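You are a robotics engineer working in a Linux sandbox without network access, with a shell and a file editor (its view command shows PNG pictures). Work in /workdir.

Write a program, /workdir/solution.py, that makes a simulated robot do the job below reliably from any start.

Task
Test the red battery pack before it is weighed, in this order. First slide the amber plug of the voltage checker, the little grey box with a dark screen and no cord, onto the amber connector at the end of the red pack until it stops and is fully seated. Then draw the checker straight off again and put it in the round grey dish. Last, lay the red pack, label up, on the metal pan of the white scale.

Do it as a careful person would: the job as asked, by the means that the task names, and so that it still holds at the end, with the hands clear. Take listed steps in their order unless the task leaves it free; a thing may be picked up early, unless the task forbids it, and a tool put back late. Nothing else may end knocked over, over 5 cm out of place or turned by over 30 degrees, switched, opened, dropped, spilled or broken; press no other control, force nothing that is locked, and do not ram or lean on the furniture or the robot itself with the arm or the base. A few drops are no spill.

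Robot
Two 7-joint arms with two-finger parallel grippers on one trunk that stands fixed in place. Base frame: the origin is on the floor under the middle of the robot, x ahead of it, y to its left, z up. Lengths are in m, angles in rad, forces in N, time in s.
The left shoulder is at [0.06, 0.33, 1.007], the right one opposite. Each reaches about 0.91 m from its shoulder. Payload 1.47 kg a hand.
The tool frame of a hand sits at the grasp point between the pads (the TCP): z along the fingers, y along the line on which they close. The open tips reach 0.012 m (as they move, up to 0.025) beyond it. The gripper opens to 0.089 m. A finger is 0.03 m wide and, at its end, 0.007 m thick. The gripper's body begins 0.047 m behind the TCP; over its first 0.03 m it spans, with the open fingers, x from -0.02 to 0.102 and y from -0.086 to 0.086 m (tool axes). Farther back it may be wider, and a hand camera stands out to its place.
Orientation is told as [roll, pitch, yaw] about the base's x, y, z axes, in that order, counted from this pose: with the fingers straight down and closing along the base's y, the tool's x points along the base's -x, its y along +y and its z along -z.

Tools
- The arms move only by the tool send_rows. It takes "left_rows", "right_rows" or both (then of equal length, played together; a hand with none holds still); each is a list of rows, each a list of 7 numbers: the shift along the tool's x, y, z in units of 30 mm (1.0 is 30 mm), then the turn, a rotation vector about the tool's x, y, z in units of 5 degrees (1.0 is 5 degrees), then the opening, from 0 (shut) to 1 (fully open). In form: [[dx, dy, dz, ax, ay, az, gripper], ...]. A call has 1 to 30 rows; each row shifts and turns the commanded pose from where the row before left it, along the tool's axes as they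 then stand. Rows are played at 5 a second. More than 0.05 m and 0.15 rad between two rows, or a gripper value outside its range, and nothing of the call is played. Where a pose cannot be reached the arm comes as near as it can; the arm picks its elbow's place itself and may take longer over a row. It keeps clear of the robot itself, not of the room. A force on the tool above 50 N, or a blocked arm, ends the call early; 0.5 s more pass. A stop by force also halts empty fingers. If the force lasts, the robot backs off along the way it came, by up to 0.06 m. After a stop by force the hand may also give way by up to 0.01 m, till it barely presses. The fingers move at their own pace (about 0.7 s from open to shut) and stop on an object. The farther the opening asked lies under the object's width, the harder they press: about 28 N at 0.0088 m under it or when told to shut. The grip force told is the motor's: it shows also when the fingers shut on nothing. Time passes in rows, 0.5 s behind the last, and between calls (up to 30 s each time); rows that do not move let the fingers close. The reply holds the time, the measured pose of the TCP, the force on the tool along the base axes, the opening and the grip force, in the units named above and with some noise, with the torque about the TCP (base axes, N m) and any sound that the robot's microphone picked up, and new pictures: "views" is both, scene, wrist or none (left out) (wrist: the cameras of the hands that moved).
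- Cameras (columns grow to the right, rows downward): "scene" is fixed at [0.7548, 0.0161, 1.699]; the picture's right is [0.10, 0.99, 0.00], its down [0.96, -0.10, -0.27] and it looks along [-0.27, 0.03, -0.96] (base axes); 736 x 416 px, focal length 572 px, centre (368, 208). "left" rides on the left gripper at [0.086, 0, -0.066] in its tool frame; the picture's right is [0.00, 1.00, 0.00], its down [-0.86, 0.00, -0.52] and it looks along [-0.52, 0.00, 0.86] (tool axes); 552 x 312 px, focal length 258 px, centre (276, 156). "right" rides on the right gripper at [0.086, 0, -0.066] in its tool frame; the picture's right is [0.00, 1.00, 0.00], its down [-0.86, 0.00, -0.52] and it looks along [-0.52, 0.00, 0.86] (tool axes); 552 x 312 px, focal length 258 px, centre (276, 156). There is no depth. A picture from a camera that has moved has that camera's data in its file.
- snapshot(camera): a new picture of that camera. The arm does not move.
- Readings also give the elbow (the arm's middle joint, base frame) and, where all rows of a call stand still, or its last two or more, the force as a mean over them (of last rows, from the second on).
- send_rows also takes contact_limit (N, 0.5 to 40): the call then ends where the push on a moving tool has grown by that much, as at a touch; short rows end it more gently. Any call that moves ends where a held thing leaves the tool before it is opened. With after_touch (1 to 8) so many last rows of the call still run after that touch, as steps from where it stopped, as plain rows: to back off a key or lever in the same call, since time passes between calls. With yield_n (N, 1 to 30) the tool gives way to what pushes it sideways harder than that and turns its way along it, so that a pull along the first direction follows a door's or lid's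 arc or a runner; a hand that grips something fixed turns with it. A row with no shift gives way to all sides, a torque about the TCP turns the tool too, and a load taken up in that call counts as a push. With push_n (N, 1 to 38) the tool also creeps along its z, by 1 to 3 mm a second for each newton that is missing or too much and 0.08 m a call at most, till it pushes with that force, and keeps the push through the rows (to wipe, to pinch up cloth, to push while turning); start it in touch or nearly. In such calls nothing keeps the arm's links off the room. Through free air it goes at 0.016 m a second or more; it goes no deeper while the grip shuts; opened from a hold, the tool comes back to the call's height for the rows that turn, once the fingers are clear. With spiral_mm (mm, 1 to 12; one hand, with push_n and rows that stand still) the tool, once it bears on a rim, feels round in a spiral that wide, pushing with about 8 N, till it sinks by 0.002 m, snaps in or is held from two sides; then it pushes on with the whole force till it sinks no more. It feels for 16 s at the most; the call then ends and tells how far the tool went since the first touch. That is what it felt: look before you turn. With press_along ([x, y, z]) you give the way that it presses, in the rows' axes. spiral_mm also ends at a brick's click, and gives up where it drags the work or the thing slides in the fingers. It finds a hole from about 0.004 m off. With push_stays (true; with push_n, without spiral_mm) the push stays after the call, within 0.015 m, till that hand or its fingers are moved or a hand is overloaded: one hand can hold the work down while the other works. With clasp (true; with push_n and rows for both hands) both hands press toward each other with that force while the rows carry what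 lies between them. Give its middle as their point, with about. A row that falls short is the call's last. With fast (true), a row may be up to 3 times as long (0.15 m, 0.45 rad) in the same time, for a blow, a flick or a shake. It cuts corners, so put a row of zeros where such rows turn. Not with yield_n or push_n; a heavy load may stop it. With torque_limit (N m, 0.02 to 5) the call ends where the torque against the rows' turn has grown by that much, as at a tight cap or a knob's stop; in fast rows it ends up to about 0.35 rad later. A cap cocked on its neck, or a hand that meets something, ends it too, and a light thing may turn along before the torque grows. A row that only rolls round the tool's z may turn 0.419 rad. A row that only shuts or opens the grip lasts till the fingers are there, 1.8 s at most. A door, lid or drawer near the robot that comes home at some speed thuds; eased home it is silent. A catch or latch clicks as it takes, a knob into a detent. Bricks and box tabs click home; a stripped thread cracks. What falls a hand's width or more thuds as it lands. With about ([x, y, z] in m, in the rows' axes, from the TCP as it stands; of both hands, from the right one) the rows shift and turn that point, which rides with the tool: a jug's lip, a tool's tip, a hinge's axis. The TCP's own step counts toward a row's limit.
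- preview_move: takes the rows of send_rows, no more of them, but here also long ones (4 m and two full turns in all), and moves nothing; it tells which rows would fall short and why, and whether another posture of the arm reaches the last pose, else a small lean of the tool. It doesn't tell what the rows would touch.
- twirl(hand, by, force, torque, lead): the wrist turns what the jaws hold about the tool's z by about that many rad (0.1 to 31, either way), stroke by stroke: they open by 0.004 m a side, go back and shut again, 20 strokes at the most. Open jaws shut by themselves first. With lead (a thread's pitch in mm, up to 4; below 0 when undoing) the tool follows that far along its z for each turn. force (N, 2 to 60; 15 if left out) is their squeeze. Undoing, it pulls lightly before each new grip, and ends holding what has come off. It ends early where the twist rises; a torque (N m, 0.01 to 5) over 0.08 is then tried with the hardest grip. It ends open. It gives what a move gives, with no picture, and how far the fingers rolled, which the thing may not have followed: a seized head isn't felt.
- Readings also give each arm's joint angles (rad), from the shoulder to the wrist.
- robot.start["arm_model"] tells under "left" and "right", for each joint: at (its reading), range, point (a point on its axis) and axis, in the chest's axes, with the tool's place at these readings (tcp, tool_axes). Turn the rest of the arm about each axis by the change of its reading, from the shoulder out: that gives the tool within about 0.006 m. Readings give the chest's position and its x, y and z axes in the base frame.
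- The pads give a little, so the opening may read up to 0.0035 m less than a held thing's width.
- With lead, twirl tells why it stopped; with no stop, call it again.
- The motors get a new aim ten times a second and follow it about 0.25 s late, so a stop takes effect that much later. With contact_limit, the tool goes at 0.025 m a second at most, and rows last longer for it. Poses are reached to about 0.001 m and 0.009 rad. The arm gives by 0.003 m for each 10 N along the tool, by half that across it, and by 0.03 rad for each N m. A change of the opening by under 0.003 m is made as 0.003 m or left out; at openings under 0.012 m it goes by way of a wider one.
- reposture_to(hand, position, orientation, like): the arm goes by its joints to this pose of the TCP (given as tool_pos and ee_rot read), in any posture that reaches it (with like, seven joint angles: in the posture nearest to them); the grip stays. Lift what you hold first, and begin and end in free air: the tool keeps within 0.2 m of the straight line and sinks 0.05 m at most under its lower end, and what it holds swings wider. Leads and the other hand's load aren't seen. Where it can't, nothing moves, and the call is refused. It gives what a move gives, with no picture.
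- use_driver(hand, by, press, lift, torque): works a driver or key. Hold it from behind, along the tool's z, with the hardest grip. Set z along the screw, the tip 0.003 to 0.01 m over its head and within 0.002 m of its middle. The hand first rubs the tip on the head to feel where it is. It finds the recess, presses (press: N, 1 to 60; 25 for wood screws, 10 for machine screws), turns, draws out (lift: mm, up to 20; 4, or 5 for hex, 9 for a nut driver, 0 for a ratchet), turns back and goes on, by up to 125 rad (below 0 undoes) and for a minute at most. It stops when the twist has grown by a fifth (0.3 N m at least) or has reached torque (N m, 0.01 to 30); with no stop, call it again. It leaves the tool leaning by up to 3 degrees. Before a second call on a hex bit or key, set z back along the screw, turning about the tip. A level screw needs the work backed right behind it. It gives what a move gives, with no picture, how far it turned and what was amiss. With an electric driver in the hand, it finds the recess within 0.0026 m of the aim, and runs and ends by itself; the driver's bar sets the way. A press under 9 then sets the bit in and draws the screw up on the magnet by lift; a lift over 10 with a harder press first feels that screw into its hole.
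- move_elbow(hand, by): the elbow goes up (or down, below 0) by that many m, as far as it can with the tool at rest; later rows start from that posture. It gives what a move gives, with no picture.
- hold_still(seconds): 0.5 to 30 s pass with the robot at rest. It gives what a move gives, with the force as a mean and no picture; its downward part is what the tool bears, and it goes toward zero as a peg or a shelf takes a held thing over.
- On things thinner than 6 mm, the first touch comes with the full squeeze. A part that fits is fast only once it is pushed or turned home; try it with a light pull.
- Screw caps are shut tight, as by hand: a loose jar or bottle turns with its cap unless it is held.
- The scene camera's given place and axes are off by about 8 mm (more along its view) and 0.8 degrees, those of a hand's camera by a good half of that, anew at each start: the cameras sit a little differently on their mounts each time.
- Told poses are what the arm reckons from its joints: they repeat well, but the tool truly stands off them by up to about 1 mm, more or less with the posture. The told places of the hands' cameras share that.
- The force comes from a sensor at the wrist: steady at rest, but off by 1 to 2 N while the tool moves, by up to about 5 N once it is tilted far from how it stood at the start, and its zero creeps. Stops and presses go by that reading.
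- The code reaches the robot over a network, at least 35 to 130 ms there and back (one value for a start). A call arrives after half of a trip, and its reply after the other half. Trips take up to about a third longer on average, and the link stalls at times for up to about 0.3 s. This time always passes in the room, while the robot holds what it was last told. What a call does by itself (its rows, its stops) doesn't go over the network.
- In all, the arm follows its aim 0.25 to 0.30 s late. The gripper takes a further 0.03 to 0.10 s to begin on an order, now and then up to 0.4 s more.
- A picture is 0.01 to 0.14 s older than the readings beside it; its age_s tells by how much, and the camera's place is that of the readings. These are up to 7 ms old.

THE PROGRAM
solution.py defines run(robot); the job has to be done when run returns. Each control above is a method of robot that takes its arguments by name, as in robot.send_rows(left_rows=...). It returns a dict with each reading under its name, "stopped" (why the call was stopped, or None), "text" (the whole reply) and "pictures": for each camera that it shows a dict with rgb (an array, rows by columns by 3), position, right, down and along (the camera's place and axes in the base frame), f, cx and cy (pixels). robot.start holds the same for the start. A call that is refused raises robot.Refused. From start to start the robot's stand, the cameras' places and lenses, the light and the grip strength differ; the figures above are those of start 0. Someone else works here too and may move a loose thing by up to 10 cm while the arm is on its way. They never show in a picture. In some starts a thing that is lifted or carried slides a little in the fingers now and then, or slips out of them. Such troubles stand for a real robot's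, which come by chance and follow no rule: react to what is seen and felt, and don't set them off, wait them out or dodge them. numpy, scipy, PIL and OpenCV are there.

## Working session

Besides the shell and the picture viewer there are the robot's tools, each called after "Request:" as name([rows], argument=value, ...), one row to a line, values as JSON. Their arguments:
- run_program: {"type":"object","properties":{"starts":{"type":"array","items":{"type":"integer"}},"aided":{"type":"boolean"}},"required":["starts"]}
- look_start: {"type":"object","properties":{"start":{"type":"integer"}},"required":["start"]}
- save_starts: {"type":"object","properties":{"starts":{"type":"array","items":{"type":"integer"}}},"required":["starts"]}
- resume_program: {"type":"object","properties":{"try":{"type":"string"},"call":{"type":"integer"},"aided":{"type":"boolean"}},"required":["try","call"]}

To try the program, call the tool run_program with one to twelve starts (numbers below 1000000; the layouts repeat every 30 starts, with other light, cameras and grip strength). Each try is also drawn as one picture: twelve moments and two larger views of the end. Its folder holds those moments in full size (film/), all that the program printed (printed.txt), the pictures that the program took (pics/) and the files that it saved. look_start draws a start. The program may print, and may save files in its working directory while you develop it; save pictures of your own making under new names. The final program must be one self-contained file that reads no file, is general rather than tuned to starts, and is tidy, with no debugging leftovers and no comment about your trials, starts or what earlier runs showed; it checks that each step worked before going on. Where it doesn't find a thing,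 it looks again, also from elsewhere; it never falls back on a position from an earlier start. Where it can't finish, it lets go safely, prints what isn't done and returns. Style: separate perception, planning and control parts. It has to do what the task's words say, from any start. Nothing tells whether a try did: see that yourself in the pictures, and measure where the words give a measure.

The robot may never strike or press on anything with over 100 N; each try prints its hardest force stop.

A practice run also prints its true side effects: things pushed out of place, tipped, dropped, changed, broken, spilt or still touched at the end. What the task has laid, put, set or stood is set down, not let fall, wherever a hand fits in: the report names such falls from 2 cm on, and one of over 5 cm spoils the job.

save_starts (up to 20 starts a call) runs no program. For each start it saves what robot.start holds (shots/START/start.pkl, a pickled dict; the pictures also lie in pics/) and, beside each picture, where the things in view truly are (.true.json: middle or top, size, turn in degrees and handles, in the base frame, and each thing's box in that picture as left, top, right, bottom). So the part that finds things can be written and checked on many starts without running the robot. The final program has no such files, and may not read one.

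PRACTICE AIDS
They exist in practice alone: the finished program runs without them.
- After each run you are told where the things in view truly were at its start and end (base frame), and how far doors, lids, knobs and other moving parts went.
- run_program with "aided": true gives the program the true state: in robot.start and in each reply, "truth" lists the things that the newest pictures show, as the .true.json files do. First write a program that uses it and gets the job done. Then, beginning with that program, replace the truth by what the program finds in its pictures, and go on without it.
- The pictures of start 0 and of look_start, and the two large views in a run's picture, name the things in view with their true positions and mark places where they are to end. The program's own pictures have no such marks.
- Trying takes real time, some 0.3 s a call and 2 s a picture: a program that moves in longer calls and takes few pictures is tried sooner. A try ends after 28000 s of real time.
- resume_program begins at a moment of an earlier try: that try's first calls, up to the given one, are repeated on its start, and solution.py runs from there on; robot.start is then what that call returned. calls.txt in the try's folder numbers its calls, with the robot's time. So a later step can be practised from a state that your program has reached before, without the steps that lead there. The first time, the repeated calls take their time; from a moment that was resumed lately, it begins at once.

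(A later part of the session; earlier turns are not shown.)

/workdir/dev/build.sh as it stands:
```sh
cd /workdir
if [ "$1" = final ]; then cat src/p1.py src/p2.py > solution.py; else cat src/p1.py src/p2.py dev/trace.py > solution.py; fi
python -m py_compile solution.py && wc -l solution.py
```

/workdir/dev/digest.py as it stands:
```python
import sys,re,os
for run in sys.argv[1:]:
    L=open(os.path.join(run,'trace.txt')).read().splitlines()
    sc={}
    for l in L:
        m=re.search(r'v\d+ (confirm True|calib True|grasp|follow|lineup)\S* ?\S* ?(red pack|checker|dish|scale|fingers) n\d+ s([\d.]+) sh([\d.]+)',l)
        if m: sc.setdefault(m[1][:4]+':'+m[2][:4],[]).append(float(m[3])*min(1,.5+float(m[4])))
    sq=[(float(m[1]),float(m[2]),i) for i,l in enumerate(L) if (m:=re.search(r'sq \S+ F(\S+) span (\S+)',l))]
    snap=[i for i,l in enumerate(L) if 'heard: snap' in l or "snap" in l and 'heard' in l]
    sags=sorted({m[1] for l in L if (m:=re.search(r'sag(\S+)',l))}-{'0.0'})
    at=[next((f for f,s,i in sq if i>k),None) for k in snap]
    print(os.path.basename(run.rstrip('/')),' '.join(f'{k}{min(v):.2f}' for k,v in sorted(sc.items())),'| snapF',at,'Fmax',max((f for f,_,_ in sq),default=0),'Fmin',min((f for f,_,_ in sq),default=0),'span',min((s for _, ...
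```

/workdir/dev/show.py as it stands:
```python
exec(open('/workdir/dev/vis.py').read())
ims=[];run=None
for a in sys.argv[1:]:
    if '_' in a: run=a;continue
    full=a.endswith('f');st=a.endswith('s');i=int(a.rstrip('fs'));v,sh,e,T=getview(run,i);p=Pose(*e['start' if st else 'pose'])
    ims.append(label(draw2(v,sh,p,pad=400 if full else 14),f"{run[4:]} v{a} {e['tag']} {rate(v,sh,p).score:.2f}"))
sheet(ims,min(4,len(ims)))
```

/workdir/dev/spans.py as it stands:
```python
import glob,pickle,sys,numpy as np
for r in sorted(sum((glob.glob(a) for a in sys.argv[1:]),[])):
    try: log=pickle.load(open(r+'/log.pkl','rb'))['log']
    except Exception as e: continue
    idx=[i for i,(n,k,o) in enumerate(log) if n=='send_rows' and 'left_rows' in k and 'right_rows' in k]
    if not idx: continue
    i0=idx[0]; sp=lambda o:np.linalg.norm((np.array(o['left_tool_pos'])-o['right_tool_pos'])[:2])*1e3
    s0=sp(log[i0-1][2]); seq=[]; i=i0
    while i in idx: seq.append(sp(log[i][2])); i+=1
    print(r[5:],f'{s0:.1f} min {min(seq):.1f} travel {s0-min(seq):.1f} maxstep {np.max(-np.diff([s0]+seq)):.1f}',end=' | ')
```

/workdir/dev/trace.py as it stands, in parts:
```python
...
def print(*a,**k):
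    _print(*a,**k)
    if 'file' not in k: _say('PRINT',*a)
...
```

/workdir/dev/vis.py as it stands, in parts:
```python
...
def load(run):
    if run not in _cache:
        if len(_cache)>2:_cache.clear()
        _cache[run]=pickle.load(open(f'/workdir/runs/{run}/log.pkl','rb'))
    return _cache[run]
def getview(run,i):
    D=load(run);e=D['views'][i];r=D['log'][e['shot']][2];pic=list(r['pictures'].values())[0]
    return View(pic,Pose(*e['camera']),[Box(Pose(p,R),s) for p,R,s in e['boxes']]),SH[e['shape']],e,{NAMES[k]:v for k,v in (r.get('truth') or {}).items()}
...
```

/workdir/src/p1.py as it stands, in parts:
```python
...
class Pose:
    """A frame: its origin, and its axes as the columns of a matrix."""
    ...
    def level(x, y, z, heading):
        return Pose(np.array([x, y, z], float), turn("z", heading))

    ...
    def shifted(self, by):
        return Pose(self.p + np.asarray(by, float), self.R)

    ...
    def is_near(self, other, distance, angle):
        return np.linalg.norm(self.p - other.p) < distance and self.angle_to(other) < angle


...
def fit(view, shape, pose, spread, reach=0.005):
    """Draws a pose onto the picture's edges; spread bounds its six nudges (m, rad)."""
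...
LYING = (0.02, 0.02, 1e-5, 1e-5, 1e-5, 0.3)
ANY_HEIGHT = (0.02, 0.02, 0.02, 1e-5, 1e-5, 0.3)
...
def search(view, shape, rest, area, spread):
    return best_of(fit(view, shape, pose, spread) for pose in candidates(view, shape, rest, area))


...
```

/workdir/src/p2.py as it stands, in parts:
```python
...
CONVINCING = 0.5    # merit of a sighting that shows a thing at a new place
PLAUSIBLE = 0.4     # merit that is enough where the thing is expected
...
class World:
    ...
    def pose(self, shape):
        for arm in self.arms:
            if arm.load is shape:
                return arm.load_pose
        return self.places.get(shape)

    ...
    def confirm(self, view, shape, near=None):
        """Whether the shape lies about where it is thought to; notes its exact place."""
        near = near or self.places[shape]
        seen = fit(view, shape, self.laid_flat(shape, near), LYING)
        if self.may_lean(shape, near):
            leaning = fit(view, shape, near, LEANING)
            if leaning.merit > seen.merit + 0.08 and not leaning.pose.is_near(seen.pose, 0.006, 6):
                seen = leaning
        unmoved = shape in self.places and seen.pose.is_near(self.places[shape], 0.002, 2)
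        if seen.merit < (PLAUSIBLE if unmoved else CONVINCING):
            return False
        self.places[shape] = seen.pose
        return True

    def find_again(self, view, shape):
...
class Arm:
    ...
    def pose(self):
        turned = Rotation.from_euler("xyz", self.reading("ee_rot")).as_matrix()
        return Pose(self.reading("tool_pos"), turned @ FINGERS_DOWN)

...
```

```bash
cd /workdir && python dev/digest.py runs/035*; python dev/spans.py 'runs/035*'; echo; for r in runs/034* runs/035*; do grep -A4 "try_pick red pack (0, 20" $r/trace.txt | grep "confirm\|grasp" | head -3 | sed -E 's/.* v([0-9]+) (confirm|grasp).* s([0-9.]+) sh.*err (\[.*\]).*/v\1 \3 \4/' | tr '\n' ' '; echo ${r#runs/}; done; python dev/show.py 034_start56 22 23
```

```text
035_start60 cali:fing0.98 conf:chec0.69 conf:dish0.71 conf:red 0.59 conf:scal0.65 foll:chec0.61 foll:red 0.58 gras:chec0.72 gras:red 0.58 line:red 0.76 | snapF [18.0] Fmax 22.9 Fmin -9.0 span 90.2 ['0.259'] sags [] false 0
035_start61 cali:fing1.00 conf:chec0.71 conf:dish0.65 conf:red 0.76 conf:scal0.67 foll:chec0.60 foll:red 0.69 gras:chec0.77 gras:red 0.69 line:red 0.67 | snapF [16.5] Fmax 21.3 Fmin -7.5 span 89.2 ['0.222'] sags [] false 0
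035_start62 cali:fing0.94 conf:chec0.66 conf:dish0.65 conf:red 0.76 conf:scal0.67 foll:chec0.56 foll:red 0.63 gras:chec0.68 gras:red 0.67 line:red 0.71 | snapF [16.4] Fmax 21.9 Fmin -8.9 span 91.1 ['0.188'] sags [] false 0
035_start63 cali:fing0.94 conf:chec0.48 conf:dish0.62 conf:red 0.81 conf:scal0.77 foll:chec0.47 foll:red 0.73 gras:chec0.62 gras:red 0.70 line:red 0.66 | snapF [16.1] Fmax 21.0 Fmin -9.3 span 92.6 ['0.305'] sags ['1.8'] false 0
035_start64 cali:fing0.99 conf:chec0.72 conf:dish0.67 conf:red 0.82 conf:scal0.80 foll:chec0.58 foll:red 0.73 gras:chec0.68 gras:red 0.74 line:red 0.69 | snapF [16.1] Fmax 20.7 Fmin -6.9 span 89.2 ['0.236'] sags [] false 0
035_start65 cali:fing0.95 conf:chec0.64 conf:dish0.67 conf:red 0.78 conf:scal0.73 foll:chec0.59 foll:red 0.64 gras:chec0.65 gras:red 0.70 line:red 0.70 | snapF [16.2] Fmax 21.5 Fmin -10.1 span 92.2 ['0.266'] sags [] false 0
035_start66 cali:fing1.00 conf:chec0.70 conf:dish0.71 conf:red 0.82 conf:scal0.79 foll:chec0.74 foll:red 0.68 gras:chec0.79 gras:red 0.76 line:red 0.76 | snapF [17.4] Fmax 21.9 Fmin -4.2 span 90.1 ['0.175'] sags [] false 0
035_start67 cali:fing1.00 conf:chec0.70 conf:dish0.70 conf:red 0.74 conf:scal0.71 foll:chec0.57 foll:red 0.73 gras:chec0.70 gras:red 0.76 line:red 0.71 | snapF [16.2] Fmax 21.6 Fmin -7.0 span 91.7 ['0.197'] sags [] false 0
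035_start68 cali:fing0.99 conf:chec0.74 conf:dish0.68 conf:red 0.73 conf:scal0.74 foll:chec0.71 foll:red 0.68 gras:chec0.88 gras:red 0.69 line:red 0.61 | snapF [15.9] Fmax 21.1 Fmin -9.4 span 90.6 ['0.212'] sags ['3.4', '4.2'] false 0
035_start69 cali:fing0.98 conf:chec0.74 conf:dish0.70 conf:red 0.78 conf:scal0.74 foll:chec0.56 foll:red 0.70 gras:chec0.70 gras:red 0.69 line:red 0.78 | snapF [16.8] Fmax 22.3 Fmin -5.6 span 92.0 ['0.203'] sags [] false 0
035_start70 cali:fing0.99 conf:chec0.72 conf:dish0.68 conf:red 0.75 conf:scal0.78 foll:chec0.54 foll:red 0.67 gras:chec0.70 gras:red 0.71 line:red 0.66 | snapF [16.1] Fmax 20.8 Fmin -9.3 span 90.4 ['0.281'] sags [] false 2
035_start71 cali:fing0.98 conf:chec0.69 conf:dish0.69 conf:red 0.74 conf:scal0.71 foll:chec0.65 foll:red 0.66 gras:chec0.73 gras:red 0.65 line:red 0.65 | snapF [16.3] Fmax 21.2 Fmin -4.0 span 90.2 ['0.273'] sags [] false 0
035_start60 97.1 min 90.3 travel 6.8 maxstep 2.2 | 035_start61 91.6 min 89.4 travel 2.2 maxstep 0.8 | 035_start62 96.0 min 91.4 travel 4.6 maxstep 2.9 | 035_start63 99.2 min 92.7 travel 6.5 maxstep 3.5 | 035_start64 93.1 min 89.3 travel 3.8 maxstep 1.8 | 035_start65 98.2 min 92.3 travel 5.9 maxstep 2.3 | 035_start66 97.4 min 90.2 travel 7.2 maxstep 2.8 | 035_start67 98.5 min 91.8 travel 6.7 maxstep 2.8 | 035_start68 94.6 min 90.6 travel 4.0 maxstep 1.9 | 035_start69 96.6 min 92.1 travel 4.5 maxstep 2.2 | 035_start70 95.3 min 90.7 travel 4.6 maxstep 2.9 | 035_start71 94.8 min 90.6 travel 4.2 maxstep 2.1 | 
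v21 0.94 [-0.8  1.4 -1.4] v22 0.51 [-0.6  2.5 -1.4] v23 0.66 [ 0.1  2.4 -0.6] 034_start56
v20 0.88 [-0.2  1.4 -0.9] v21 0.79 [ 0.1  1.7 -0.9] v22 0.74 [-0.2  1.5 -0.6] 034_start57
v20 0.81 [-0.   0.9 -0.1] v21 0.78 [-0.4  0.4 -0.1] v22 0.74 [0.4 0.5 0.2] 034_start58
v20 0.79 [ 0.4 -0.3  0.1] v21 0.72 [0.1 0.4 0.1] v22 0.64 [0.4 0.4 0. ] 034_start59
v22 0.91 [ 0.7  1.7 -0.6] v23 0.59 [ 0.5  1.7 -0.6] v24 0.58 [ 0.4  1.5 -0.1] 035_start60
v19 0.88 [-0.2  0.5 -0.5] v20 0.76 [-0.1  0.9 -0.5] v21 0.69 [ 0.1  0.8 -0.3] 035_start61
v20 0.85 [-0.2  0.5 -0.8] v21 0.76 [ 0.1  0.8 -0.8] v22 0.67 [-0.2  0.8 -0.7] 035_start62
v22 0.91 [-0.6 -1.   0.1] v23 0.81 [-0.3  0.   0.1] v24 0.70 [0.1 0.  0.1] 035_start63
v19 0.83 [-0.2 -0.2  0. ] v20 0.82 [0.6 0.9 0. ] v21 0.74 [-0.2  0.8 -0.5] 035_start64
v20 0.90 [-0.1 -0.1  0.5] v21 0.78 [-0.  -0.1  0.5] v22 0.70 [0.6 0.1 0.2] 035_start65
v22 0.91 [0.4 0.8 0.3] v23 0.82 [ 0.6 -0.1  0.3] v24 0.76 [ 0.  -0.   0.2] 035_start66
v19 0.74 [ 0.3 -0.4  0.4] v20 0.83 [0.2 0.1 0.4] v21 0.76 [0.4 0.2 0. ] 035_start67
v20 0.87 [-0.   0.4 -0.4] v21 0.73 [ 0.1  0.9 -0.4] v22 0.69 [ 0.2  0.9 -0.2] 035_start68
v19 0.85 [ 0.3  0.5 -0. ] v20 0.78 [ 0.8  0.2 -0. ] v21 0.69 [0.3 0.2 0.1] 035_start69
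v24 0.93 [-0.5  1.4 -0.7] v25 0.75 [-0.1  1.5 -0.7] v26 0.71 [-0.1  1.4 -0.4] 035_start70
v19 0.87 [ 0.3  0.8 -0.3] v20 0.74 [ 0.6  1.8 -0.3] v21 0.65 [ 0.4  1.8 -0.6] 035_start71
```

View /workdir/v/a.png

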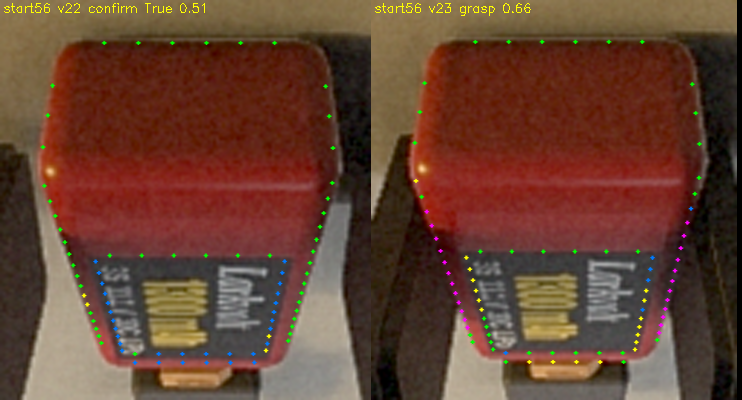

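```bash
cd /workdir && cat > dev/t25.py <<'E'
exec(open('/workdir/dev/vis.py').read())
import os,re
def pairs(pat):
    for r in sorted(glob.glob('/workdir/runs/'+pat)):
        run=os.path.basename(r); L=open(r+'/trace.txt').read().splitlines()
        for k,l in enumerate(L):
            if re.search(r'try_pick red pack \(0, (12|20)',l):
                vs=[int(m[1]) for x in L[k+1:k+3] if (m:=re.search(r' v(\d+) confirm True red',x))]
                if len(vs)==2: yield run,vs
                break
for name,pats in (('12deg',['028_*','029_*']),('20deg',['034_*','035_*'])):
    res={}
    for pat in pats:
        for run,(a,b) in pairs(pat):
            va,sh,ea,_=getview(run,a); vb,_,eb,_=getview(run,b)
            for dz in (-2.5,-1.5,0,1.5,2.5):
                p=Pose(*ea['pose']); p=Pose.level(*p.p[:2],0.7497+dz/1e3,p.heading)
                s1=fit(va,sh,p,LYING); s2=fit(vb,sh,s1.pose,LYING)
                s3=fit(vb,sh,s2.pose,(0.002,0.002,0.002,1e-5,1e-5,0.02),reach=0.003)
                sh_=np.linalg.norm(s2.pose.p-s1.pose.p)*1e3
                res.setdefault(dz,[]).append((s2.merit,sh_,s2.merit>=(0.4 if sh_<2 else 0.5),s3.merit))
    for dz,v in res.items():
        v=np.array(v); print(name,dz,'n',len(v),'merit min/med',v[:,0].min().round(2),np.median(v[:,0]).round(2),'shift max',v[:,1].max().round(1),'pass',int(v[:,2].sum()),'free-z min',v[:,3].min().round(2))
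E
python dev/t25.py; for r in runs/02[2-9]* runs/03[145]*; do grep -m1 "confirm True checker" $r/trace.txt 2>/dev/null | sed -E 's/.*sh[0-9.]+ \([^ ]+ [^ ]+ ([0-9.]+) .*/\1/'; done | python -c "
import sys,numpy as np
a=np.array([float(x) for x in sys.stdin]); print(len(a),np.percentile(a,[0,2,10,50,90,98,100]).round(1),a.std().round(2))"
```

```text
12deg -2.5 n 16 merit min/med 0.38 0.43 shift max 1.8 pass 14 free-z min 0.72
12deg -1.5 n 16 merit min/med 0.5 0.59 shift max 1.1 pass 16 free-z min 0.71
12deg 0 n 16 merit min/med 0.68 0.76 shift max 1.1 pass 16 free-z min 0.72
12deg 1.5 n 16 merit min/med 0.44 0.66 shift max 3.0 pass 16 free-z min 0.68
12deg 2.5 n 16 merit min/med 0.39 0.48 shift max 5.0 pass 7 free-z min 0.69
20deg -2.5 n 16 merit min/med 0.28 0.37 shift max 4.7 pass 1 free-z min 0.66
20deg -1.5 n 16 merit min/med 0.37 0.46 shift max 2.2 pass 14 free-z min 0.65
20deg 0 n 16 merit min/med 0.64 0.76 shift max 1.6 pass 16 free-z min 0.66
20deg 1.5 n 16 merit min/med 0.48 0.63 shift max 2.4 pass 16 free-z min 0.66
20deg 2.5 n 16 merit min/med 0.33 0.41 shift max 3.4 pass 10 free-z min 0.66
70 [748.6 748.9 749.1 749.6 750.2 750.4 750.5] 0.41
```

```bash
cd /workdir && cat > dev/t26.py <<'E'
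exec(open('/workdir/dev/vis.py').read())
import os,collections
rng=np.random.default_rng(0)
def old(v,sh,near):
    s=fit(v,sh,near,LYING); return s, s.merit>=(PLAUSIBLE if s.pose.is_near(near,0.002,2) else CONVINCING)
def new(v,sh,near,s,tol):
    un=s.pose.is_near(near,tol,2); m=s.merit
    if un: m=max(m,fit(v,sh,s.pose,ANY_HEIGHT,reach=0.003).merit)
    return m>=(PLAUSIBLE if un else CONVINCING)
def new2(v,sh,near,s):
    if s.merit>=(PLAUSIBLE if s.pose.is_near(near,0.002,2) else CONVINCING): return True
    return s.pose.is_near(near,0.004,2) and fit(v,sh,s.pose,ANY_HEIGHT,reach=0.003).merit>0.6
C=collections.Counter()
for r in sorted(glob.glob('/workdir/runs/03[45]_*')):
    run=os.path.basename(r); D=load(run)
    for i,e in enumerate(D['views']):
        if e['tag']!='confirm True': continue
        v,sh,e,T=getview(run,i); good=Pose(*e['pose'])
        if abs(good.R[2,2])<0.9999: continue
        for k in range(8):
            d=rng.uniform(0.004,0.025); a=rng.uniform(0,6.28)
            near=good@Pose.level(d*np.cos(a),d*np.sin(a),0,0 if sh.is_round else rng.normal(0,3))
            s,ok=old(v,sh,near); wrong=np.linalg.norm(s.pose.p-good.p)>0.003
            C[sh.name,'n']+=1
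            if wrong: C[sh.name,'old']+=ok; C[sh.name,'new']+=new(v,sh,near,s,0.004); C[sh.name,'new2']+=new2(v,sh,near,s)
        if isinstance(sh,Block):
            for dz in(-2,2):
                near=good.shifted((0,0,dz/1e3)); s,ok=old(v,sh,near)
                C[sh.name,'z n']+=1; C[sh.name,'z old']+=ok; C[sh.name,'z new']+=new(v,sh,near,s,0.004); C[sh.name,'z new2']+=new2(v,sh,near,s)
for k in sorted(C): print(k,int(C[k]),end='; ')
E
python dev/t26.py
```

```text
Traceback (most recent call last):
  File "/workdir/dev/t26.py", line 23, in <module>
    s,ok=old(v,sh,near); wrong=np.linalg.norm(s.pose.p-good.p)>0.003
         ~~~^^^^^^^^^^^
  File "/workdir/dev/t26.py", line 5, in old
    s=fit(v,sh,near,LYING); return s, s.merit>=(PLAUSIBLE if s.pose.is_near(near,0.002,2) else CONVINCING)
                                                                                               ^^^^^^^^^^
NameError: name 'CONVINCING' is not defined
```

```bash
cd /workdir && sed -i 's/^rng=/CONVINCING,PLAUSIBLE=0.5,0.4\nrng=/' dev/t26.py && python dev/t26.py
```

```text
('checker', 'n') 792; ('checker', 'new') 3; ('checker', 'new2') 0; ('checker', 'old') 0; ('checker', 'z n') 198; ('checker', 'z new') 196; ('checker', 'z new2') 196; ('checker', 'z old') 194; ('dish', 'n') 440; ('dish', 'new') 4; ('dish', 'new2') 3; ('dish', 'old') 1; ('red pack', 'n') 776; ('red pack', 'new') 75; ('red pack', 'new2') 66; ('red pack', 'old') 65; ('red pack', 'z n') 194; ('red pack', 'z new') 189; ('red pack', 'z new2') 189; ('red pack', 'z old') 170; ('scale', 'n') 424; ('scale', 'new') 34; ('scale', 'new2') 15; ('scale', 'old') 15; 
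```

```bash
cd /workdir && python - <<'E'
import glob,re,numpy as np,os
out=[]
for f in sorted(glob.glob('runs/0[123]*/trace.txt')):
    T=open(f).read()
    if 'INJECT' in T and '034' not in f: continue
    for l in T.splitlines():
        m=re.search(r'v\d+ confirm (True|False) (red pack|checker|dish|scale) n1 s([\d.]+).* err \[ *(\S+) +(\S+) ',l)
        if m:
            d=np.hypot(float(m[4]),float(m[5]))
            if d>5: out.append(f"{f.split('/')[1]} {m[2][:4]} {m[1][0]} s{m[3]} {d:.0f}")
print(len(out)); print('; '.join(out))
E
```

```text
32
012_start1 red  F s0.06 73; 012_start1 red  F s0.47 19; 013_start0 chec F s0.03 61; 013_start2 chec F s0.02 87; 013_start2 chec F s0.01 88; 013_start7 chec F s0.03 81; 014_start10 red  F s0.01 84; 014_start4 chec F s0.02 51; 014_start6 chec F s0.03 53; 014_start6 chec F s0.08 35; 016_start12 chec F s0.01 91; 016_start12 chec F s0.06 24; 016_start15 chec F s0.03 67; 016_start15 dish F s0.36 6; 016_start18 chec F s0.01 89; 016_start18 chec F s0.01 89; 016_start19 red  F s0.18 72; 017_start0 chec F s0.04 73; 017_start0 chec F s0.21 14; 018_start24 red  F s0.02 70; 018_start26 red  F s0.01 84; 027_start34 red  F s0.01 76; 027_start36 chec F s0.04 54; 028_start44 red  F s0.01 56; 028_start48 dish F s0.17 66; 028_start50 red  F s0.01 77; 028_start51 chec F s0.01 88; 028_start51 chec F s0.17 12; 031_start765 chec F s0.02 85; 034_start56 red  F s0.03 76; 035_start70 chec F s0.01 60; 035_start70 chec F s0.06 32
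```

```bash
cd /workdir && python - <<'E'
p='src/p2.py'; s=open(p).read()
a='''        unmoved = shape in self.places and seen.pose.is_near(self.places[shape], 0.002, 2)
        if seen.merit < (PLAUSIBLE if unmoved else CONVINCING):
            return False
        self.places[shape] = seen.pose
        return True
'''
b='''        if not self.may_trust(view, shape, seen):
            return False
        self.places[shape] = seen.pose
        return True

    def may_trust(self, view, shape, seen):
        """Whether a sighting is good enough; less is asked where it shows the thing unmoved."""
        def unmoved(slack):
            return shape in self.places and seen.pose.is_near(self.places[shape], slack, 2)
        if seen.merit >= (PLAUSIBLE if unmoved(0.002) else CONVINCING):
            return True
        # From close by, a small error in the bench's height is enough to spoil a fit.
        return unmoved(0.004) and fit(view, shape, seen.pose, ANY_HEIGHT, reach=0.003).merit > 0.6
'''
assert s.count(a)==1
open(p,'w').write(s.replace(a,b))
E
sh dev/build.sh final && cp solution.py src/final_v5.py && diff src/final_v4.py solution.py; awk 'length>100' solution.py | wc -l; grep -nE "open\(|truth|pickle|import os|INJECT" solution.py; python -m pyflakes solution.py 2>&1 | head -3
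```

```text
1281 solution.py
628,629c628
<         unmoved = shape in self.places and seen.pose.is_near(self.places[shape], 0.002, 2)
<         if seen.merit < (PLAUSIBLE if unmoved else CONVINCING):
---
>         if not self.may_trust(view, shape, seen):
633a633,641
>     def may_trust(self, view, shape, seen):
>         """Whether a sighting is good enough; less is asked where it shows the thing unmoved."""
>         def unmoved(slack):
>             return shape in self.places and seen.pose.is_near(self.places[shape], slack, 2)
>         if seen.merit >= (PLAUSIBLE if unmoved(0.002) else CONVINCING):
>             return True
>         # From close by, a small error in the bench's height is enough to spoil a fit.
>         return unmoved(0.004) and fit(view, shape, seen.pose, ANY_HEIGHT, reach=0.003).merit > 0.6
> 
664d671
< TEST_GRIP = (0, 12.0)    # from behind, the hands leaning apart while pack and checker meet
667a675,677
> # From behind, the hands leaning well apart while pack and checker meet.
> TEST_GRIPS = {PACK: (0, 20.0), CHECKER: (0, 12.0)}
> 
907,908c917,921
<         """Presses till a little beyond the snap, or with a firm hand's force if none comes."""
<         enough = 32.0
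---
>         """Presses till a little beyond the snap, or with a firm hand's force if none comes.
> 
>         Ends at once where the hands come closer than the plug allows: a load is giving way.
>         """
>         enough, too_close = 32.0, self.span - 0.015
913c926
<             if self.force >= enough:
---
>             if self.force >= enough or self.span < too_close:
1103c1116
<             if self.try_pick(shape, TEST_GRIP):
---
>             if self.try_pick(shape, TEST_GRIPS[shape]):
1162c1175,1177
<             seen = fit(world.view(left, PACK, picture), PACK, pack, SHIFTED, reach=0.003)
---
>             view = world.view(left, PACK, picture)
>             seen = best_of(fit(view, PACK, pack @ offset(ahead), SHIFTED, reach=0.003)
>                            for ahead in (0.0, -0.004, 0.004))
0
python3.13: No module named pyflakes
```

Request:
run_program(starts=[2000,2111,2222,2333,2444,2555,2666,2777,2888,2999,3100,3211])

```text
start 2000: the program ran to its end; ended at 178 s after 178 calls; force stops 0; side effects: none; picture: runs/036_start2000/film.png
truly, at the start (base frame, m): red battery pack middle [0.711, -0.05, 0.76], turned -90.0 degrees; voltage checker middle [0.621, 0.12, 0.756], turned -90.0 degrees; grey parts dish middle [0.59, 0.22, 0.76], turned -90.0 degrees; scale pan top [0.664, -0.26, 0.78], turned -90.0 degrees; scale power button middle [0.572, -0.215, 0.772], slid to -0.0 (shut 0.0, open 0.002); tare button middle [0.572, -0.305, 0.772], slid to -0.0 (shut 0.0, open 0.002); bench scale middle [0.64, -0.26, 0.761], turned -90.0 degrees; scale pan middle [0.664, -0.26, 0.778], slid to 0.0001 (shut -0.001, open 0.004)
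truly, at the end (base frame, m): red battery pack middle [0.663, -0.261, 0.791], turned -180.0 degrees; voltage checker middle [0.59, 0.219, 0.758], turned 180.0 degrees; grey parts dish middle [0.591, 0.22, 0.76], turned -90.0 degrees; scale pan top [0.664, -0.26, 0.78], turned -90.0 degrees; tare button middle [0.572, -0.305, 0.772], slid to -0.0 (shut 0.0, open 0.002); scale power button middle [0.572, -0.215, 0.772], slid to -0.0 (shut 0.0, open 0.002); bench scale middle [0.64, -0.26, 0.761], turned -90.0 degrees; scale pan middle [0.664, -0.26, 0.778], slid to 0.0003 (shut -0.001, open 0.004)
truly, parts that move: scale power button slides from 0 (shut) to 2 (open) mm: -0 at the start, -0 to -0 on the way, -0 at the end; tare button slides from 0 (shut) to 2 (open) mm: -0 at the start, -0 to -0 on the way, -0 at the end; scale pan slides from -1 (shut) to 4 (open) mm: 0.1 at the start, 0.1 to 0.5 on the way, 0.3 at the end; motor bell turns from 0 (shut) to 360 (open) degrees: 0 at the start, 0 to 0 on the way, 0 at the end; pliers handle turns from 0 (shut) to 35 (open) degrees: -0 at the start, -0 to -0 on the way, -0 at the end
Done: the pack is tested and on the pan, and the checker is in the dish.

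start 2111: the program ran to its end; ended at 181 s after 170 calls; force stops 0; side effects: none; picture: runs/036_start2111/film.png
truly, at the start (base frame, m): red battery pack middle [0.711, -0.1, 0.76], turned -90.0 degrees; voltage checker middle [0.621, 0.07, 0.756], turned -90.0 degrees; grey parts dish middle [0.59, 0.17, 0.76], turned -90.0 degrees; scale pan top [0.664, -0.31, 0.78], turned -90.0 degrees; scale power button middle [0.572, -0.265, 0.772], slid to -0.0 (shut 0.0, open 0.002); tare button middle [0.572, -0.355, 0.772], slid to -0.0 (shut 0.0, open 0.002); bench scale middle [0.64, -0.31, 0.761], turned -90.0 degrees; scale pan middle [0.664, -0.31, 0.778], slid to 0.0001 (shut -0.001, open 0.004)
truly, at the end (base frame, m): red battery pack middle [0.665, -0.312, 0.791], turned -180.0 degrees; voltage checker middle [0.59, 0.168, 0.758], turned 180.0 degrees; grey parts dish middle [0.591, 0.17, 0.76], turned -90.0 degrees; scale pan top [0.664, -0.31, 0.78], turned -90.0 degrees; tare button middle [0.572, -0.355, 0.772], slid to -0.0 (shut 0.0, open 0.002); scale power button middle [0.572, -0.265, 0.772], slid to -0.0 (shut 0.0, open 0.002); bench scale middle [0.64, -0.31, 0.761], turned -90.0 degrees; scale pan middle [0.664, -0.31, 0.778], slid to 0.0003 (shut -0.001, open 0.004)
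truly, parts that move: scale power button slides from 0 (shut) to 2 (open) mm: -0 at the start, -0 to -0 on the way, -0 at the end; tare button slides from 0 (shut) to 2 (open) mm: -0 at the start, -0 to -0 on the way, -0 at the end; scale pan slides from -1 (shut) to 4 (open) mm: 0.1 at the start, 0.1 to 0.5 on the way, 0.3 at the end; motor bell turns from 0 (shut) to 360 (open) degrees: 0 at the start, 0 to 0 on the way, 0 at the end; motor bell turns from 0 (shut) to 360 (open) degrees: 0 at the start, 0 to 0 on the way, 0 at the end; motor bell turns from 0 (shut) to 360 (open) degrees: 0 at the start, 0 to 0 on the way, 0 at the end; pliers handle turns from 0 (shut) to 35 (open) degrees: -0 at the start, -0 to -0 on the way, -0 at the end
Done: the pack is tested and on the pan, and the checker is in the dish.

start 2222: the program ran to its end; ended at 199 s after 184 calls; force stops 0; side effects: none; picture: runs/036_start2222/film.png
truly, at the start (base frame, m): red battery pack middle [0.711, -0.05, 0.76], turned -90.0 degrees; voltage checker middle [0.621, 0.12, 0.756], turned -90.0 degrees; grey parts dish middle [0.59, 0.22, 0.76], turned -90.0 degrees; scale pan top [0.664, -0.26, 0.78], turned -90.0 degrees; scale power button middle [0.572, -0.215, 0.772], slid to -0.0 (shut 0.0, open 0.002); tare button middle [0.572, -0.305, 0.772], slid to -0.0 (shut 0.0, open 0.002); bench scale middle [0.64, -0.26, 0.761], turned -90.0 degrees; scale pan middle [0.664, -0.26, 0.778], slid to 0.0001 (shut -0.001, open 0.004)
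truly, at the end (base frame, m): red battery pack middle [0.663, -0.26, 0.791], turned -180.0 degrees; voltage checker middle [0.59, 0.218, 0.758], turned -180.0 degrees; grey parts dish middle [0.591, 0.22, 0.76], turned -90.0 degrees; scale pan top [0.664, -0.26, 0.78], turned -90.0 degrees; tare button middle [0.572, -0.305, 0.772], slid to -0.0 (shut 0.0, open 0.002); scale power button middle [0.572, -0.215, 0.772], slid to -0.0 (shut 0.0, open 0.002); bench scale middle [0.64, -0.26, 0.761], turned -90.0 degrees; scale pan middle [0.664, -0.26, 0.778], slid to 0.0003 (shut -0.001, open 0.004)
truly, parts that move: scale power button slides from 0 (shut) to 2 (open) mm: -0 at the start, -0 to -0 on the way, -0 at the end; tare button slides from 0 (shut) to 2 (open) mm: -0 at the start, -0 to -0 on the way, -0 at the end; scale pan slides from -1 (shut) to 4 (open) mm: 0.1 at the start, 0.1 to 0.4 on the way, 0.3 at the end; motor bell turns from 0 (shut) to 360 (open) degrees: 0 at the start, 0 to 0 on the way, 0 at the end; motor bell turns from 0 (shut) to 360 (open) degrees: 0 at the start, 0 to 0 on the way, 0 at the end; motor bell turns from 0 (shut) to 360 (open) degrees: 0 at the start, 0 to 0 on the way, 0 at the end; pliers handle turns from 0 (shut) to 35 (open) degrees: -0 at the start, -0 to -0 on the way, -0 at the end
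Done: the pack is tested and on the pan, and the checker is in the dish.

start 2333: the program ran to its end; ended at 186 s after 176 calls; force stops 0; side effects: none; picture: runs/036_start2333/film.png
truly, at the start (base frame, m): red battery pack middle [0.711, -0.05, 0.76], turned -90.0 degrees; voltage checker middle [0.621, 0.12, 0.756], turned -90.0 degrees; grey parts dish middle [0.59, 0.22, 0.76], turned -90.0 degrees; scale pan top [0.664, -0.26, 0.78], turned -90.0 degrees; scale power button middle [0.572, -0.215, 0.772], slid to -0.0 (shut 0.0, open 0.002); tare button middle [0.572, -0.305, 0.772], slid to -0.0 (shut 0.0, open 0.002); bench scale middle [0.64, -0.26, 0.761], turned -90.0 degrees; scale pan middle [0.664, -0.26, 0.778], slid to 0.0001 (shut -0.001, open 0.004)
truly, at the end (base frame, m): red battery pack middle [0.665, -0.26, 0.791], turned 180.0 degrees; voltage checker middle [0.59, 0.217, 0.758], turned 179.0 degrees; grey parts dish middle [0.59, 0.22, 0.76], turned -90.0 degrees; scale pan top [0.664, -0.26, 0.78], turned -90.0 degrees; tare button middle [0.572, -0.305, 0.772], slid to -0.0 (shut 0.0, open 0.002); scale power button middle [0.572, -0.215, 0.772], slid to -0.0 (shut 0.0, open 0.002); bench scale middle [0.64, -0.26, 0.761], turned -90.0 degrees; scale pan middle [0.664, -0.26, 0.778], slid to 0.0003 (shut -0.001, open 0.004); roll stick middle [0.645, 0.752, 0.816], turned to -0.0 degrees (shut -25.0, open 25.0)
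truly, parts that move: scale power button slides from 0 (shut) to 2 (open) mm: -0 at the start, -0 to -0 on the way, -0 at the end; tare button slides from 0 (shut) to 2 (open) mm: -0 at the start, -0 to -0 on the way, -0 at the end; scale pan slides from -1 (shut) to 4 (open) mm: 0.1 at the start, 0.1 to 0.5 on the way, 0.3 at the end; roll stick turns from -25 (shut) to 25 (open) degrees: -0 at the start, -0 to -0 on the way, -0 at the end; motor bell turns from 0 (shut) to 360 (open) degrees: 0 at the start, 0 to 0 on the way, 0 at the end; pliers handle turns from 0 (shut) to 35 (open) degrees: -0 at the start, -0 to -0 on the way, -0 at the end
Done: the pack is tested and on the pan, and the checker is in the dish.

start 2444: the program ran to its end; ended at 193 s after 182 calls; force stops 0; side effects: none; picture: runs/036_start2444/film.png
truly, at the start (base frame, m): red battery pack middle [0.711, -0.05, 0.76], turned -90.0 degrees; voltage checker middle [0.621, 0.12, 0.756], turned -90.0 degrees; grey parts dish middle [0.59, 0.22, 0.76], turned -90.0 degrees; scale pan top [0.664, -0.26, 0.78], turned -90.0 degrees; scale power button middle [0.572, -0.215, 0.772], slid to -0.0 (shut 0.0, open 0.002); tare button middle [0.572, -0.305, 0.772], slid to -0.0 (shut 0.0, open 0.002); bench scale middle [0.64, -0.26, 0.761], turned -90.0 degrees; scale pan middle [0.664, -0.26, 0.778], slid to 0.0001 (shut -0.001, open 0.004)
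truly, at the end (base frame, m): red battery pack middle [0.663, -0.261, 0.791], turned 180.0 degrees; voltage checker middle [0.59, 0.22, 0.758], turned 179.0 degrees; grey parts dish middle [0.591, 0.22, 0.76], turned -90.0 degrees; scale pan top [0.664, -0.26, 0.78], turned -90.0 degrees; tare button middle [0.572, -0.305, 0.772], slid to -0.0 (shut 0.0, open 0.002); scale power button middle [0.572, -0.215, 0.772], slid to -0.0 (shut 0.0, open 0.002); bench scale middle [0.64, -0.26, 0.761], turned -90.0 degrees; scale pan middle [0.664, -0.26, 0.778], slid to 0.0003 (shut -0.001, open 0.004)
truly, parts that move: scale power button slides from 0 (shut) to 2 (open) mm: -0 at the start, -0 to -0 on the way, -0 at the end; tare button slides from 0 (shut) to 2 (open) mm: -0 at the start, -0 to -0 on the way, -0 at the end; scale pan slides from -1 (shut) to 4 (open) mm: 0.1 at the start, 0.1 to 0.4 on the way, 0.3 at the end; pliers handle turns from 0 (shut) to 35 (open) degrees: -0 at the start, -0 to -0 on the way, -0 at the end
Done: the pack is tested and on the pan, and the checker is in the dish.

start 2555: the program ran to its end; ended at 200 s after 188 calls; force stops 0; side effects: none; picture: runs/036_start2555/film.png
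truly, at the start (base frame, m): red battery pack middle [0.711, -0.05, 0.76], turned -90.0 degrees; voltage checker middle [0.621, 0.12, 0.756], turned -90.0 degrees; grey parts dish middle [0.59, 0.22, 0.76], turned -90.0 degrees; scale pan top [0.664, -0.26, 0.78], turned -90.0 degrees; scale power button middle [0.572, -0.215, 0.772], slid to -0.0 (shut 0.0, open 0.002); tare button middle [0.572, -0.305, 0.772], slid to -0.0 (shut 0.0, open 0.002); bench scale middle [0.64, -0.26, 0.761], turned -90.0 degrees; scale pan middle [0.664, -0.26, 0.778], slid to 0.0001 (shut -0.001, open 0.004)
truly, at the end (base frame, m): red battery pack middle [0.664, -0.262, 0.791], turned -179.0 degrees; voltage checker middle [0.591, 0.219, 0.758], turned -180.0 degrees; grey parts dish middle [0.591, 0.22, 0.76], turned -90.0 degrees; scale pan top [0.664, -0.26, 0.78], turned -90.0 degrees; tare button middle [0.572, -0.305, 0.772], slid to -0.0 (shut 0.0, open 0.002); scale power button middle [0.572, -0.215, 0.772], slid to -0.0 (shut 0.0, open 0.002); bench scale middle [0.64, -0.26, 0.761], turned -90.0 degrees; scale pan middle [0.664, -0.26, 0.778], slid to 0.0003 (shut -0.001, open 0.004)
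truly, parts that move: scale power button slides from 0 (shut) to 2 (open) mm: -0 at the start, -0 to -0 on the way, -0 at the end; tare button slides from 0 (shut) to 2 (open) mm: -0 at the start, -0 to -0 on the way, -0 at the end; scale pan slides from -1 (shut) to 4 (open) mm: 0.1 at the start, 0.1 to 0.4 on the way, 0.3 at the end; motor bell turns from 0 (shut) to 360 (open) degrees: 0 at the start, 0 to 0 on the way, 0 at the end; pliers handle turns from 0 (shut) to 35 (open) degrees: -0 at the start, -0 to -0 on the way, -0 at the end
Done: the pack is tested and on the pan, and the checker is in the dish.

start 2666: the program ran to its end; ended at 282 s after 239 calls; force stops 0; side effects: none; picture: runs/036_start2666/film.png
truly, at the start (base frame, m): red battery pack middle [0.711, -0.05, 0.76], turned -90.0 degrees; voltage checker middle [0.621, 0.12, 0.756], turned -90.0 degrees; grey parts dish middle [0.59, 0.22, 0.76], turned -90.0 degrees; scale pan top [0.664, -0.26, 0.78], turned -90.0 degrees; scale power button middle [0.572, -0.215, 0.772], slid to -0.0 (shut 0.0, open 0.002); tare button middle [0.572, -0.305, 0.772], slid to -0.0 (shut 0.0, open 0.002); bench scale middle [0.64, -0.26, 0.761], turned -90.0 degrees; scale pan middle [0.664, -0.26, 0.778], slid to 0.0001 (shut -0.001, open 0.004)
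truly, at the end (base frame, m): red battery pack middle [0.665, -0.259, 0.791], turned 179.0 degrees; voltage checker middle [0.59, 0.22, 0.758], turned 180.0 degrees; grey parts dish middle [0.591, 0.22, 0.76], turned -90.0 degrees; scale pan top [0.664, -0.26, 0.78], turned -90.0 degrees; tare button middle [0.572, -0.305, 0.772], slid to -0.0 (shut 0.0, open 0.002); scale power button middle [0.572, -0.215, 0.772], slid to -0.0 (shut 0.0, open 0.002); bench scale middle [0.64, -0.26, 0.761], turned -90.0 degrees; scale pan middle [0.664, -0.26, 0.778], slid to 0.0003 (shut -0.001, open 0.004)
truly, parts that move: scale power button slides from 0 (shut) to 2 (open) mm: -0 at the start, -0 to -0 on the way, -0 at the end; tare button slides from 0 (shut) to 2 (open) mm: -0 at the start, -0 to -0 on the way, -0 at the end; scale pan slides from -1 (shut) to 4 (open) mm: 0.1 at the start, 0.1 to 0.5 on the way, 0.3 at the end; motor bell turns from 0 (shut) to 360 (open) degrees: 0 at the start, 0 to 0 on the way, 0 at the end; motor bell turns from 0 (shut) to 360 (open) degrees: 0 at the start, 0 to 0 on the way, 0 at the end; motor bell turns from 0 (shut) to 360 (open) degrees: 0 at the start, 0 to 0 on the way, 0 at the end; pliers handle turns from 0 (shut) to 35 (open) degrees: -0 at the start, -0 to -0 on the way, -0 at the end
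Setback: the checker does not lie where it was put
Done: the pack is tested and on the pan, and the checker is in the dish.

start 2777: the program ran to its end; ended at 180 s after 176 calls; force stops 0; side effects: none; picture: runs/036_start2777/film.png
truly, at the start (base frame, m): red battery pack middle [0.711, -0.05, 0.76], turned -90.0 degrees; voltage checker middle [0.621, 0.12, 0.756], turned -90.0 degrees; grey parts dish middle [0.59, 0.22, 0.76], turned -90.0 degrees; scale pan top [0.664, -0.26, 0.78], turned -90.0 degrees; scale power button middle [0.572, -0.215, 0.772], slid to -0.0 (shut 0.0, open 0.002); tare button middle [0.572, -0.305, 0.772], slid to -0.0 (shut 0.0, open 0.002); scale pan middle [0.664, -0.26, 0.778], slid to 0.0001 (shut -0.001, open 0.004); bench scale middle [0.64, -0.26, 0.761], turned -90.0 degrees; red propeller nut middle [0.936, -0.17, 0.947], turned -90.0 degrees; motor bell middle [0.936, -0.17, 0.925], turned to 0.0 degrees (shut 0.0, open 360.0); five-wire signal lead middle [0.907, -0.206, 0.757], turned -90.0 degrees
truly, at the end (base frame, m): red battery pack middle [0.662, -0.26, 0.791], turned -179.0 degrees; voltage checker middle [0.59, 0.22, 0.758], turned -179.0 degrees; grey parts dish middle [0.59, 0.22, 0.76], turned -90.0 degrees; scale pan top [0.664, -0.26, 0.78], turned -90.0 degrees; tare button middle [0.572, -0.305, 0.772], slid to -0.0 (shut 0.0, open 0.002); scale power button middle [0.572, -0.215, 0.772], slid to -0.0 (shut 0.0, open 0.002); bench scale middle [0.64, -0.26, 0.761], turned -90.0 degrees; scale pan middle [0.664, -0.26, 0.778], slid to 0.0003 (shut -0.001, open 0.004)
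truly, parts that move: scale power button slides from 0 (shut) to 2 (open) mm: -0 at the start, -0 to -0 on the way, -0 at the end; tare button slides from 0 (shut) to 2 (open) mm: -0 at the start, -0 to -0 on the way, -0 at the end; scale pan slides from -1 (shut) to 4 (open) mm: 0.1 at the start, 0.1 to 0.4 on the way, 0.3 at the end; motor bell turns from 0 (shut) to 360 (open) degrees: 0 at the start, 0 to 0 on the way, 0 at the end; motor bell turns from 0 (shut) to 360 (open) degrees: 0 at the start, 0 to 0 on the way, 0 at the end; motor bell turns from 0 (shut) to 360 (open) degrees: 0 at the start, 0 to 0 on the way, 0 at the end; pliers handle turns from 0 (shut) to 35 (open) degrees: -0 at the start, -0 to -0 on the way, -0 at the end
Done: the pack is tested and on the pan, and the checker is in the dish.

start 2888: the program ran to its end; ended at 206 s after 186 calls; force stops 0; side effects: none; picture: runs/036_start2888/film.png
truly, at the start (base frame, m): red battery pack middle [0.711, -0.05, 0.76], turned -90.0 degrees; voltage checker middle [0.621, 0.12, 0.756], turned -90.0 degrees; grey parts dish middle [0.59, 0.22, 0.76], turned -90.0 degrees; scale pan top [0.664, -0.26, 0.78], turned -90.0 degrees; scale power button middle [0.572, -0.215, 0.772], slid to -0.0 (shut 0.0, open 0.002); tare button middle [0.572, -0.305, 0.772], slid to -0.0 (shut 0.0, open 0.002); bench scale middle [0.64, -0.26, 0.761], turned -90.0 degrees; scale pan middle [0.664, -0.26, 0.778], slid to 0.0001 (shut -0.001, open 0.004)
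truly, at the end (base frame, m): red battery pack middle [0.666, -0.26, 0.791], turned 179.0 degrees; voltage checker middle [0.589, 0.218, 0.758], turned 179.0 degrees; grey parts dish middle [0.591, 0.22, 0.76], turned -90.0 degrees; scale pan top [0.664, -0.26, 0.78], turned -90.0 degrees; tare button middle [0.572, -0.305, 0.772], slid to -0.0 (shut 0.0, open 0.002); scale power button middle [0.572, -0.215, 0.772], slid to -0.0 (shut 0.0, open 0.002); bench scale middle [0.64, -0.26, 0.761], turned -90.0 degrees; scale pan middle [0.664, -0.26, 0.778], slid to 0.0003 (shut -0.001, open 0.004); roll stick middle [0.645, 0.752, 0.816], turned to -0.0 degrees (shut -25.0, open 25.0)
truly, parts that move: scale power button slides from 0 (shut) to 2 (open) mm: -0 at the start, -0 to -0 on the way, -0 at the end; tare button slides from 0 (shut) to 2 (open) mm: -0 at the start, -0 to -0 on the way, -0 at the end; scale pan slides from -1 (shut) to 4 (open) mm: 0.1 at the start, 0.1 to 0.5 on the way, 0.3 at the end; roll stick turns from -25 (shut) to 25 (open) degrees: -0 at the start, -0 to -0 on the way, -0 at the end; motor bell turns from 0 (shut) to 360 (open) degrees: 0 at the start, 0 to 0 on the way, 0 at the end; pliers handle turns from 0 (shut) to 35 (open) degrees: -0 at the start, -0 to -0 on the way, -0 at the end
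Done: the pack is tested and on the pan, and the checker is in the dish.

start 2999: the program ran to its end; ended at 189 s after 175 calls; force stops 0; side effects: none; picture: runs/036_start2999/film.png
truly, at the start (base frame, m): red battery pack middle [0.711, -0.05, 0.76], turned -90.0 degrees; voltage checker middle [0.621, 0.12, 0.756], turned -90.0 degrees; grey parts dish middle [0.59, 0.22, 0.76], turned -90.0 degrees; scale pan top [0.664, -0.26, 0.78], turned -90.0 degrees; scale power button middle [0.572, -0.215, 0.772], slid to -0.0 (shut 0.0, open 0.002); tare button middle [0.572, -0.305, 0.772], slid to -0.0 (shut 0.0, open 0.002); bench scale middle [0.64, -0.26, 0.761], turned -90.0 degrees; scale pan middle [0.664, -0.26, 0.778], slid to 0.0001 (shut -0.001, open 0.004)
truly, at the end (base frame, m): red battery pack middle [0.665, -0.261, 0.791], turned 180.0 degrees; voltage checker middle [0.591, 0.218, 0.758], turned 180.0 degrees; grey parts dish middle [0.59, 0.22, 0.76], turned -90.0 degrees; scale pan top [0.664, -0.26, 0.78], turned -90.0 degrees; tare button middle [0.572, -0.305, 0.772], slid to -0.0 (shut 0.0, open 0.002); scale power button middle [0.572, -0.215, 0.772], slid to -0.0 (shut 0.0, open 0.002); bench scale middle [0.64, -0.26, 0.761], turned -90.0 degrees; scale pan middle [0.664, -0.26, 0.778], slid to 0.0003 (shut -0.001, open 0.004)
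truly, parts that move: scale power button slides from 0 (shut) to 2 (open) mm: -0 at the start, -0 to -0 on the way, -0 at the end; tare button slides from 0 (shut) to 2 (open) mm: -0 at the start, -0 to -0 on the way, -0 at the end; scale pan slides from -1 (shut) to 4 (open) mm: 0.1 at the start, 0.1 to 0.4 on the way, 0.3 at the end; motor bell turns from 0 (shut) to 360 (open) degrees: 0 at the start, 0 to 0 on the way, 0 at the end; motor bell turns from 0 (shut) to 360 (open) degrees: 0 at the start, 0 to 0 on the way, 0 at the end; motor bell turns from 0 (shut) to 360 (open) degrees: 0 at the start, 0 to 0 on the way, 0 at the end; pliers handle turns from 0 (shut) to 35 (open) degrees: -0 at the start, -0 to -0 on the way, -0 at the end
Done: the pack is tested and on the pan, and the checker is in the dish.

start 3100: the program ran to its end; ended at 180 s after 176 calls; force stops 0; side effects: none; picture: runs/036_start3100/film.png
truly, at the start (base frame, m): red battery pack middle [0.711, -0.05, 0.76], turned -90.0 degrees; voltage checker middle [0.621, 0.12, 0.756], turned -90.0 degrees; grey parts dish middle [0.59, 0.22, 0.76], turned -90.0 degrees; scale pan top [0.664, -0.26, 0.78], turned -90.0 degrees; scale power button middle [0.572, -0.215, 0.772], slid to -0.0 (shut 0.0, open 0.002); tare button middle [0.572, -0.305, 0.772], slid to -0.0 (shut 0.0, open 0.002); bench scale middle [0.64, -0.26, 0.761], turned -90.0 degrees; scale pan middle [0.664, -0.26, 0.778], slid to 0.0001 (shut -0.001, open 0.004)
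truly, at the end (base frame, m): red battery pack middle [0.662, -0.26, 0.791], turned 179.0 degrees; voltage checker middle [0.59, 0.217, 0.758], turned 179.0 degrees; grey parts dish middle [0.59, 0.22, 0.76], turned -90.0 degrees; scale pan top [0.664, -0.26, 0.78], turned -90.0 degrees; tare button middle [0.572, -0.305, 0.772], slid to -0.0 (shut 0.0, open 0.002); scale power button middle [0.572, -0.215, 0.772], slid to -0.0 (shut 0.0, open 0.002); bench scale middle [0.64, -0.26, 0.761], turned -90.0 degrees; scale pan middle [0.664, -0.26, 0.778], slid to 0.0003 (shut -0.001, open 0.004)
truly, parts that move: scale power button slides from 0 (shut) to 2 (open) mm: -0 at the start, -0 to -0 on the way, -0 at the end; tare button slides from 0 (shut) to 2 (open) mm: -0 at the start, -0 to -0 on the way, -0 at the end; scale pan slides from -1 (shut) to 4 (open) mm: 0.1 at the start, 0.1 to 0.4 on the way, 0.3 at the end; motor bell turns from 0 (shut) to 360 (open) degrees: 0 at the start, 0 to 0 on the way, 0 at the end; pliers handle turns from 0 (shut) to 35 (open) degrees: -0 at the start, -0 to -0 on the way, -0 at the end
Done: the pack is tested and on the pan, and the checker is in the dish.

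start 3211: the program ran to its end; ended at 236 s after 203 calls; force stops 0; side effects: none; picture: runs/036_start3211/film.png
truly, at the start (base frame, m): red battery pack middle [0.711, -0.1, 0.76], turned -90.0 degrees; voltage checker middle [0.621, 0.07, 0.756], turned -90.0 degrees; grey parts dish middle [0.59, 0.17, 0.76], turned -90.0 degrees; scale pan top [0.664, -0.31, 0.78], turned -90.0 degrees; scale power button middle [0.572, -0.265, 0.772], slid to -0.0 (shut 0.0, open 0.002); tare button middle [0.572, -0.355, 0.772], slid to -0.0 (shut 0.0, open 0.002); bench scale middle [0.64, -0.31, 0.761], turned -90.0 degrees; scale pan middle [0.664, -0.31, 0.778], slid to 0.0001 (shut -0.001, open 0.004)
truly, at the end (base frame, m): red battery pack middle [0.664, -0.311, 0.791], turned 178.0 degrees; voltage checker middle [0.591, 0.168, 0.758], turned -180.0 degrees; grey parts dish middle [0.59, 0.17, 0.76], turned -90.0 degrees; scale pan top [0.664, -0.31, 0.78], turned -90.0 degrees; tare button middle [0.572, -0.355, 0.772], slid to -0.0 (shut 0.0, open 0.002); scale power button middle [0.572, -0.265, 0.772], slid to -0.0 (shut 0.0, open 0.002); bench scale middle [0.64, -0.31, 0.761], turned -90.0 degrees; scale pan middle [0.664, -0.31, 0.778], slid to 0.0003 (shut -0.001, open 0.004)
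truly, parts that move: scale power button slides from 0 (shut) to 2 (open) mm: -0 at the start, -0 to -0 on the way, -0 at the end; tare button slides from 0 (shut) to 2 (open) mm: -0 at the start, -0 to -0 on the way, -0 at the end; scale pan slides from -1 (shut) to 4 (open) mm: 0.1 at the start, 0.1 to 0.4 on the way, 0.3 at the end; pliers handle turns from 0 (shut) to 35 (open) degrees: -0 at the start, -0 to -0 on the way, -0 at the end
Setback: the red pack slipped out of the fingers
Done: the pack is tested and on the pan, and the checker is in the dish.
```

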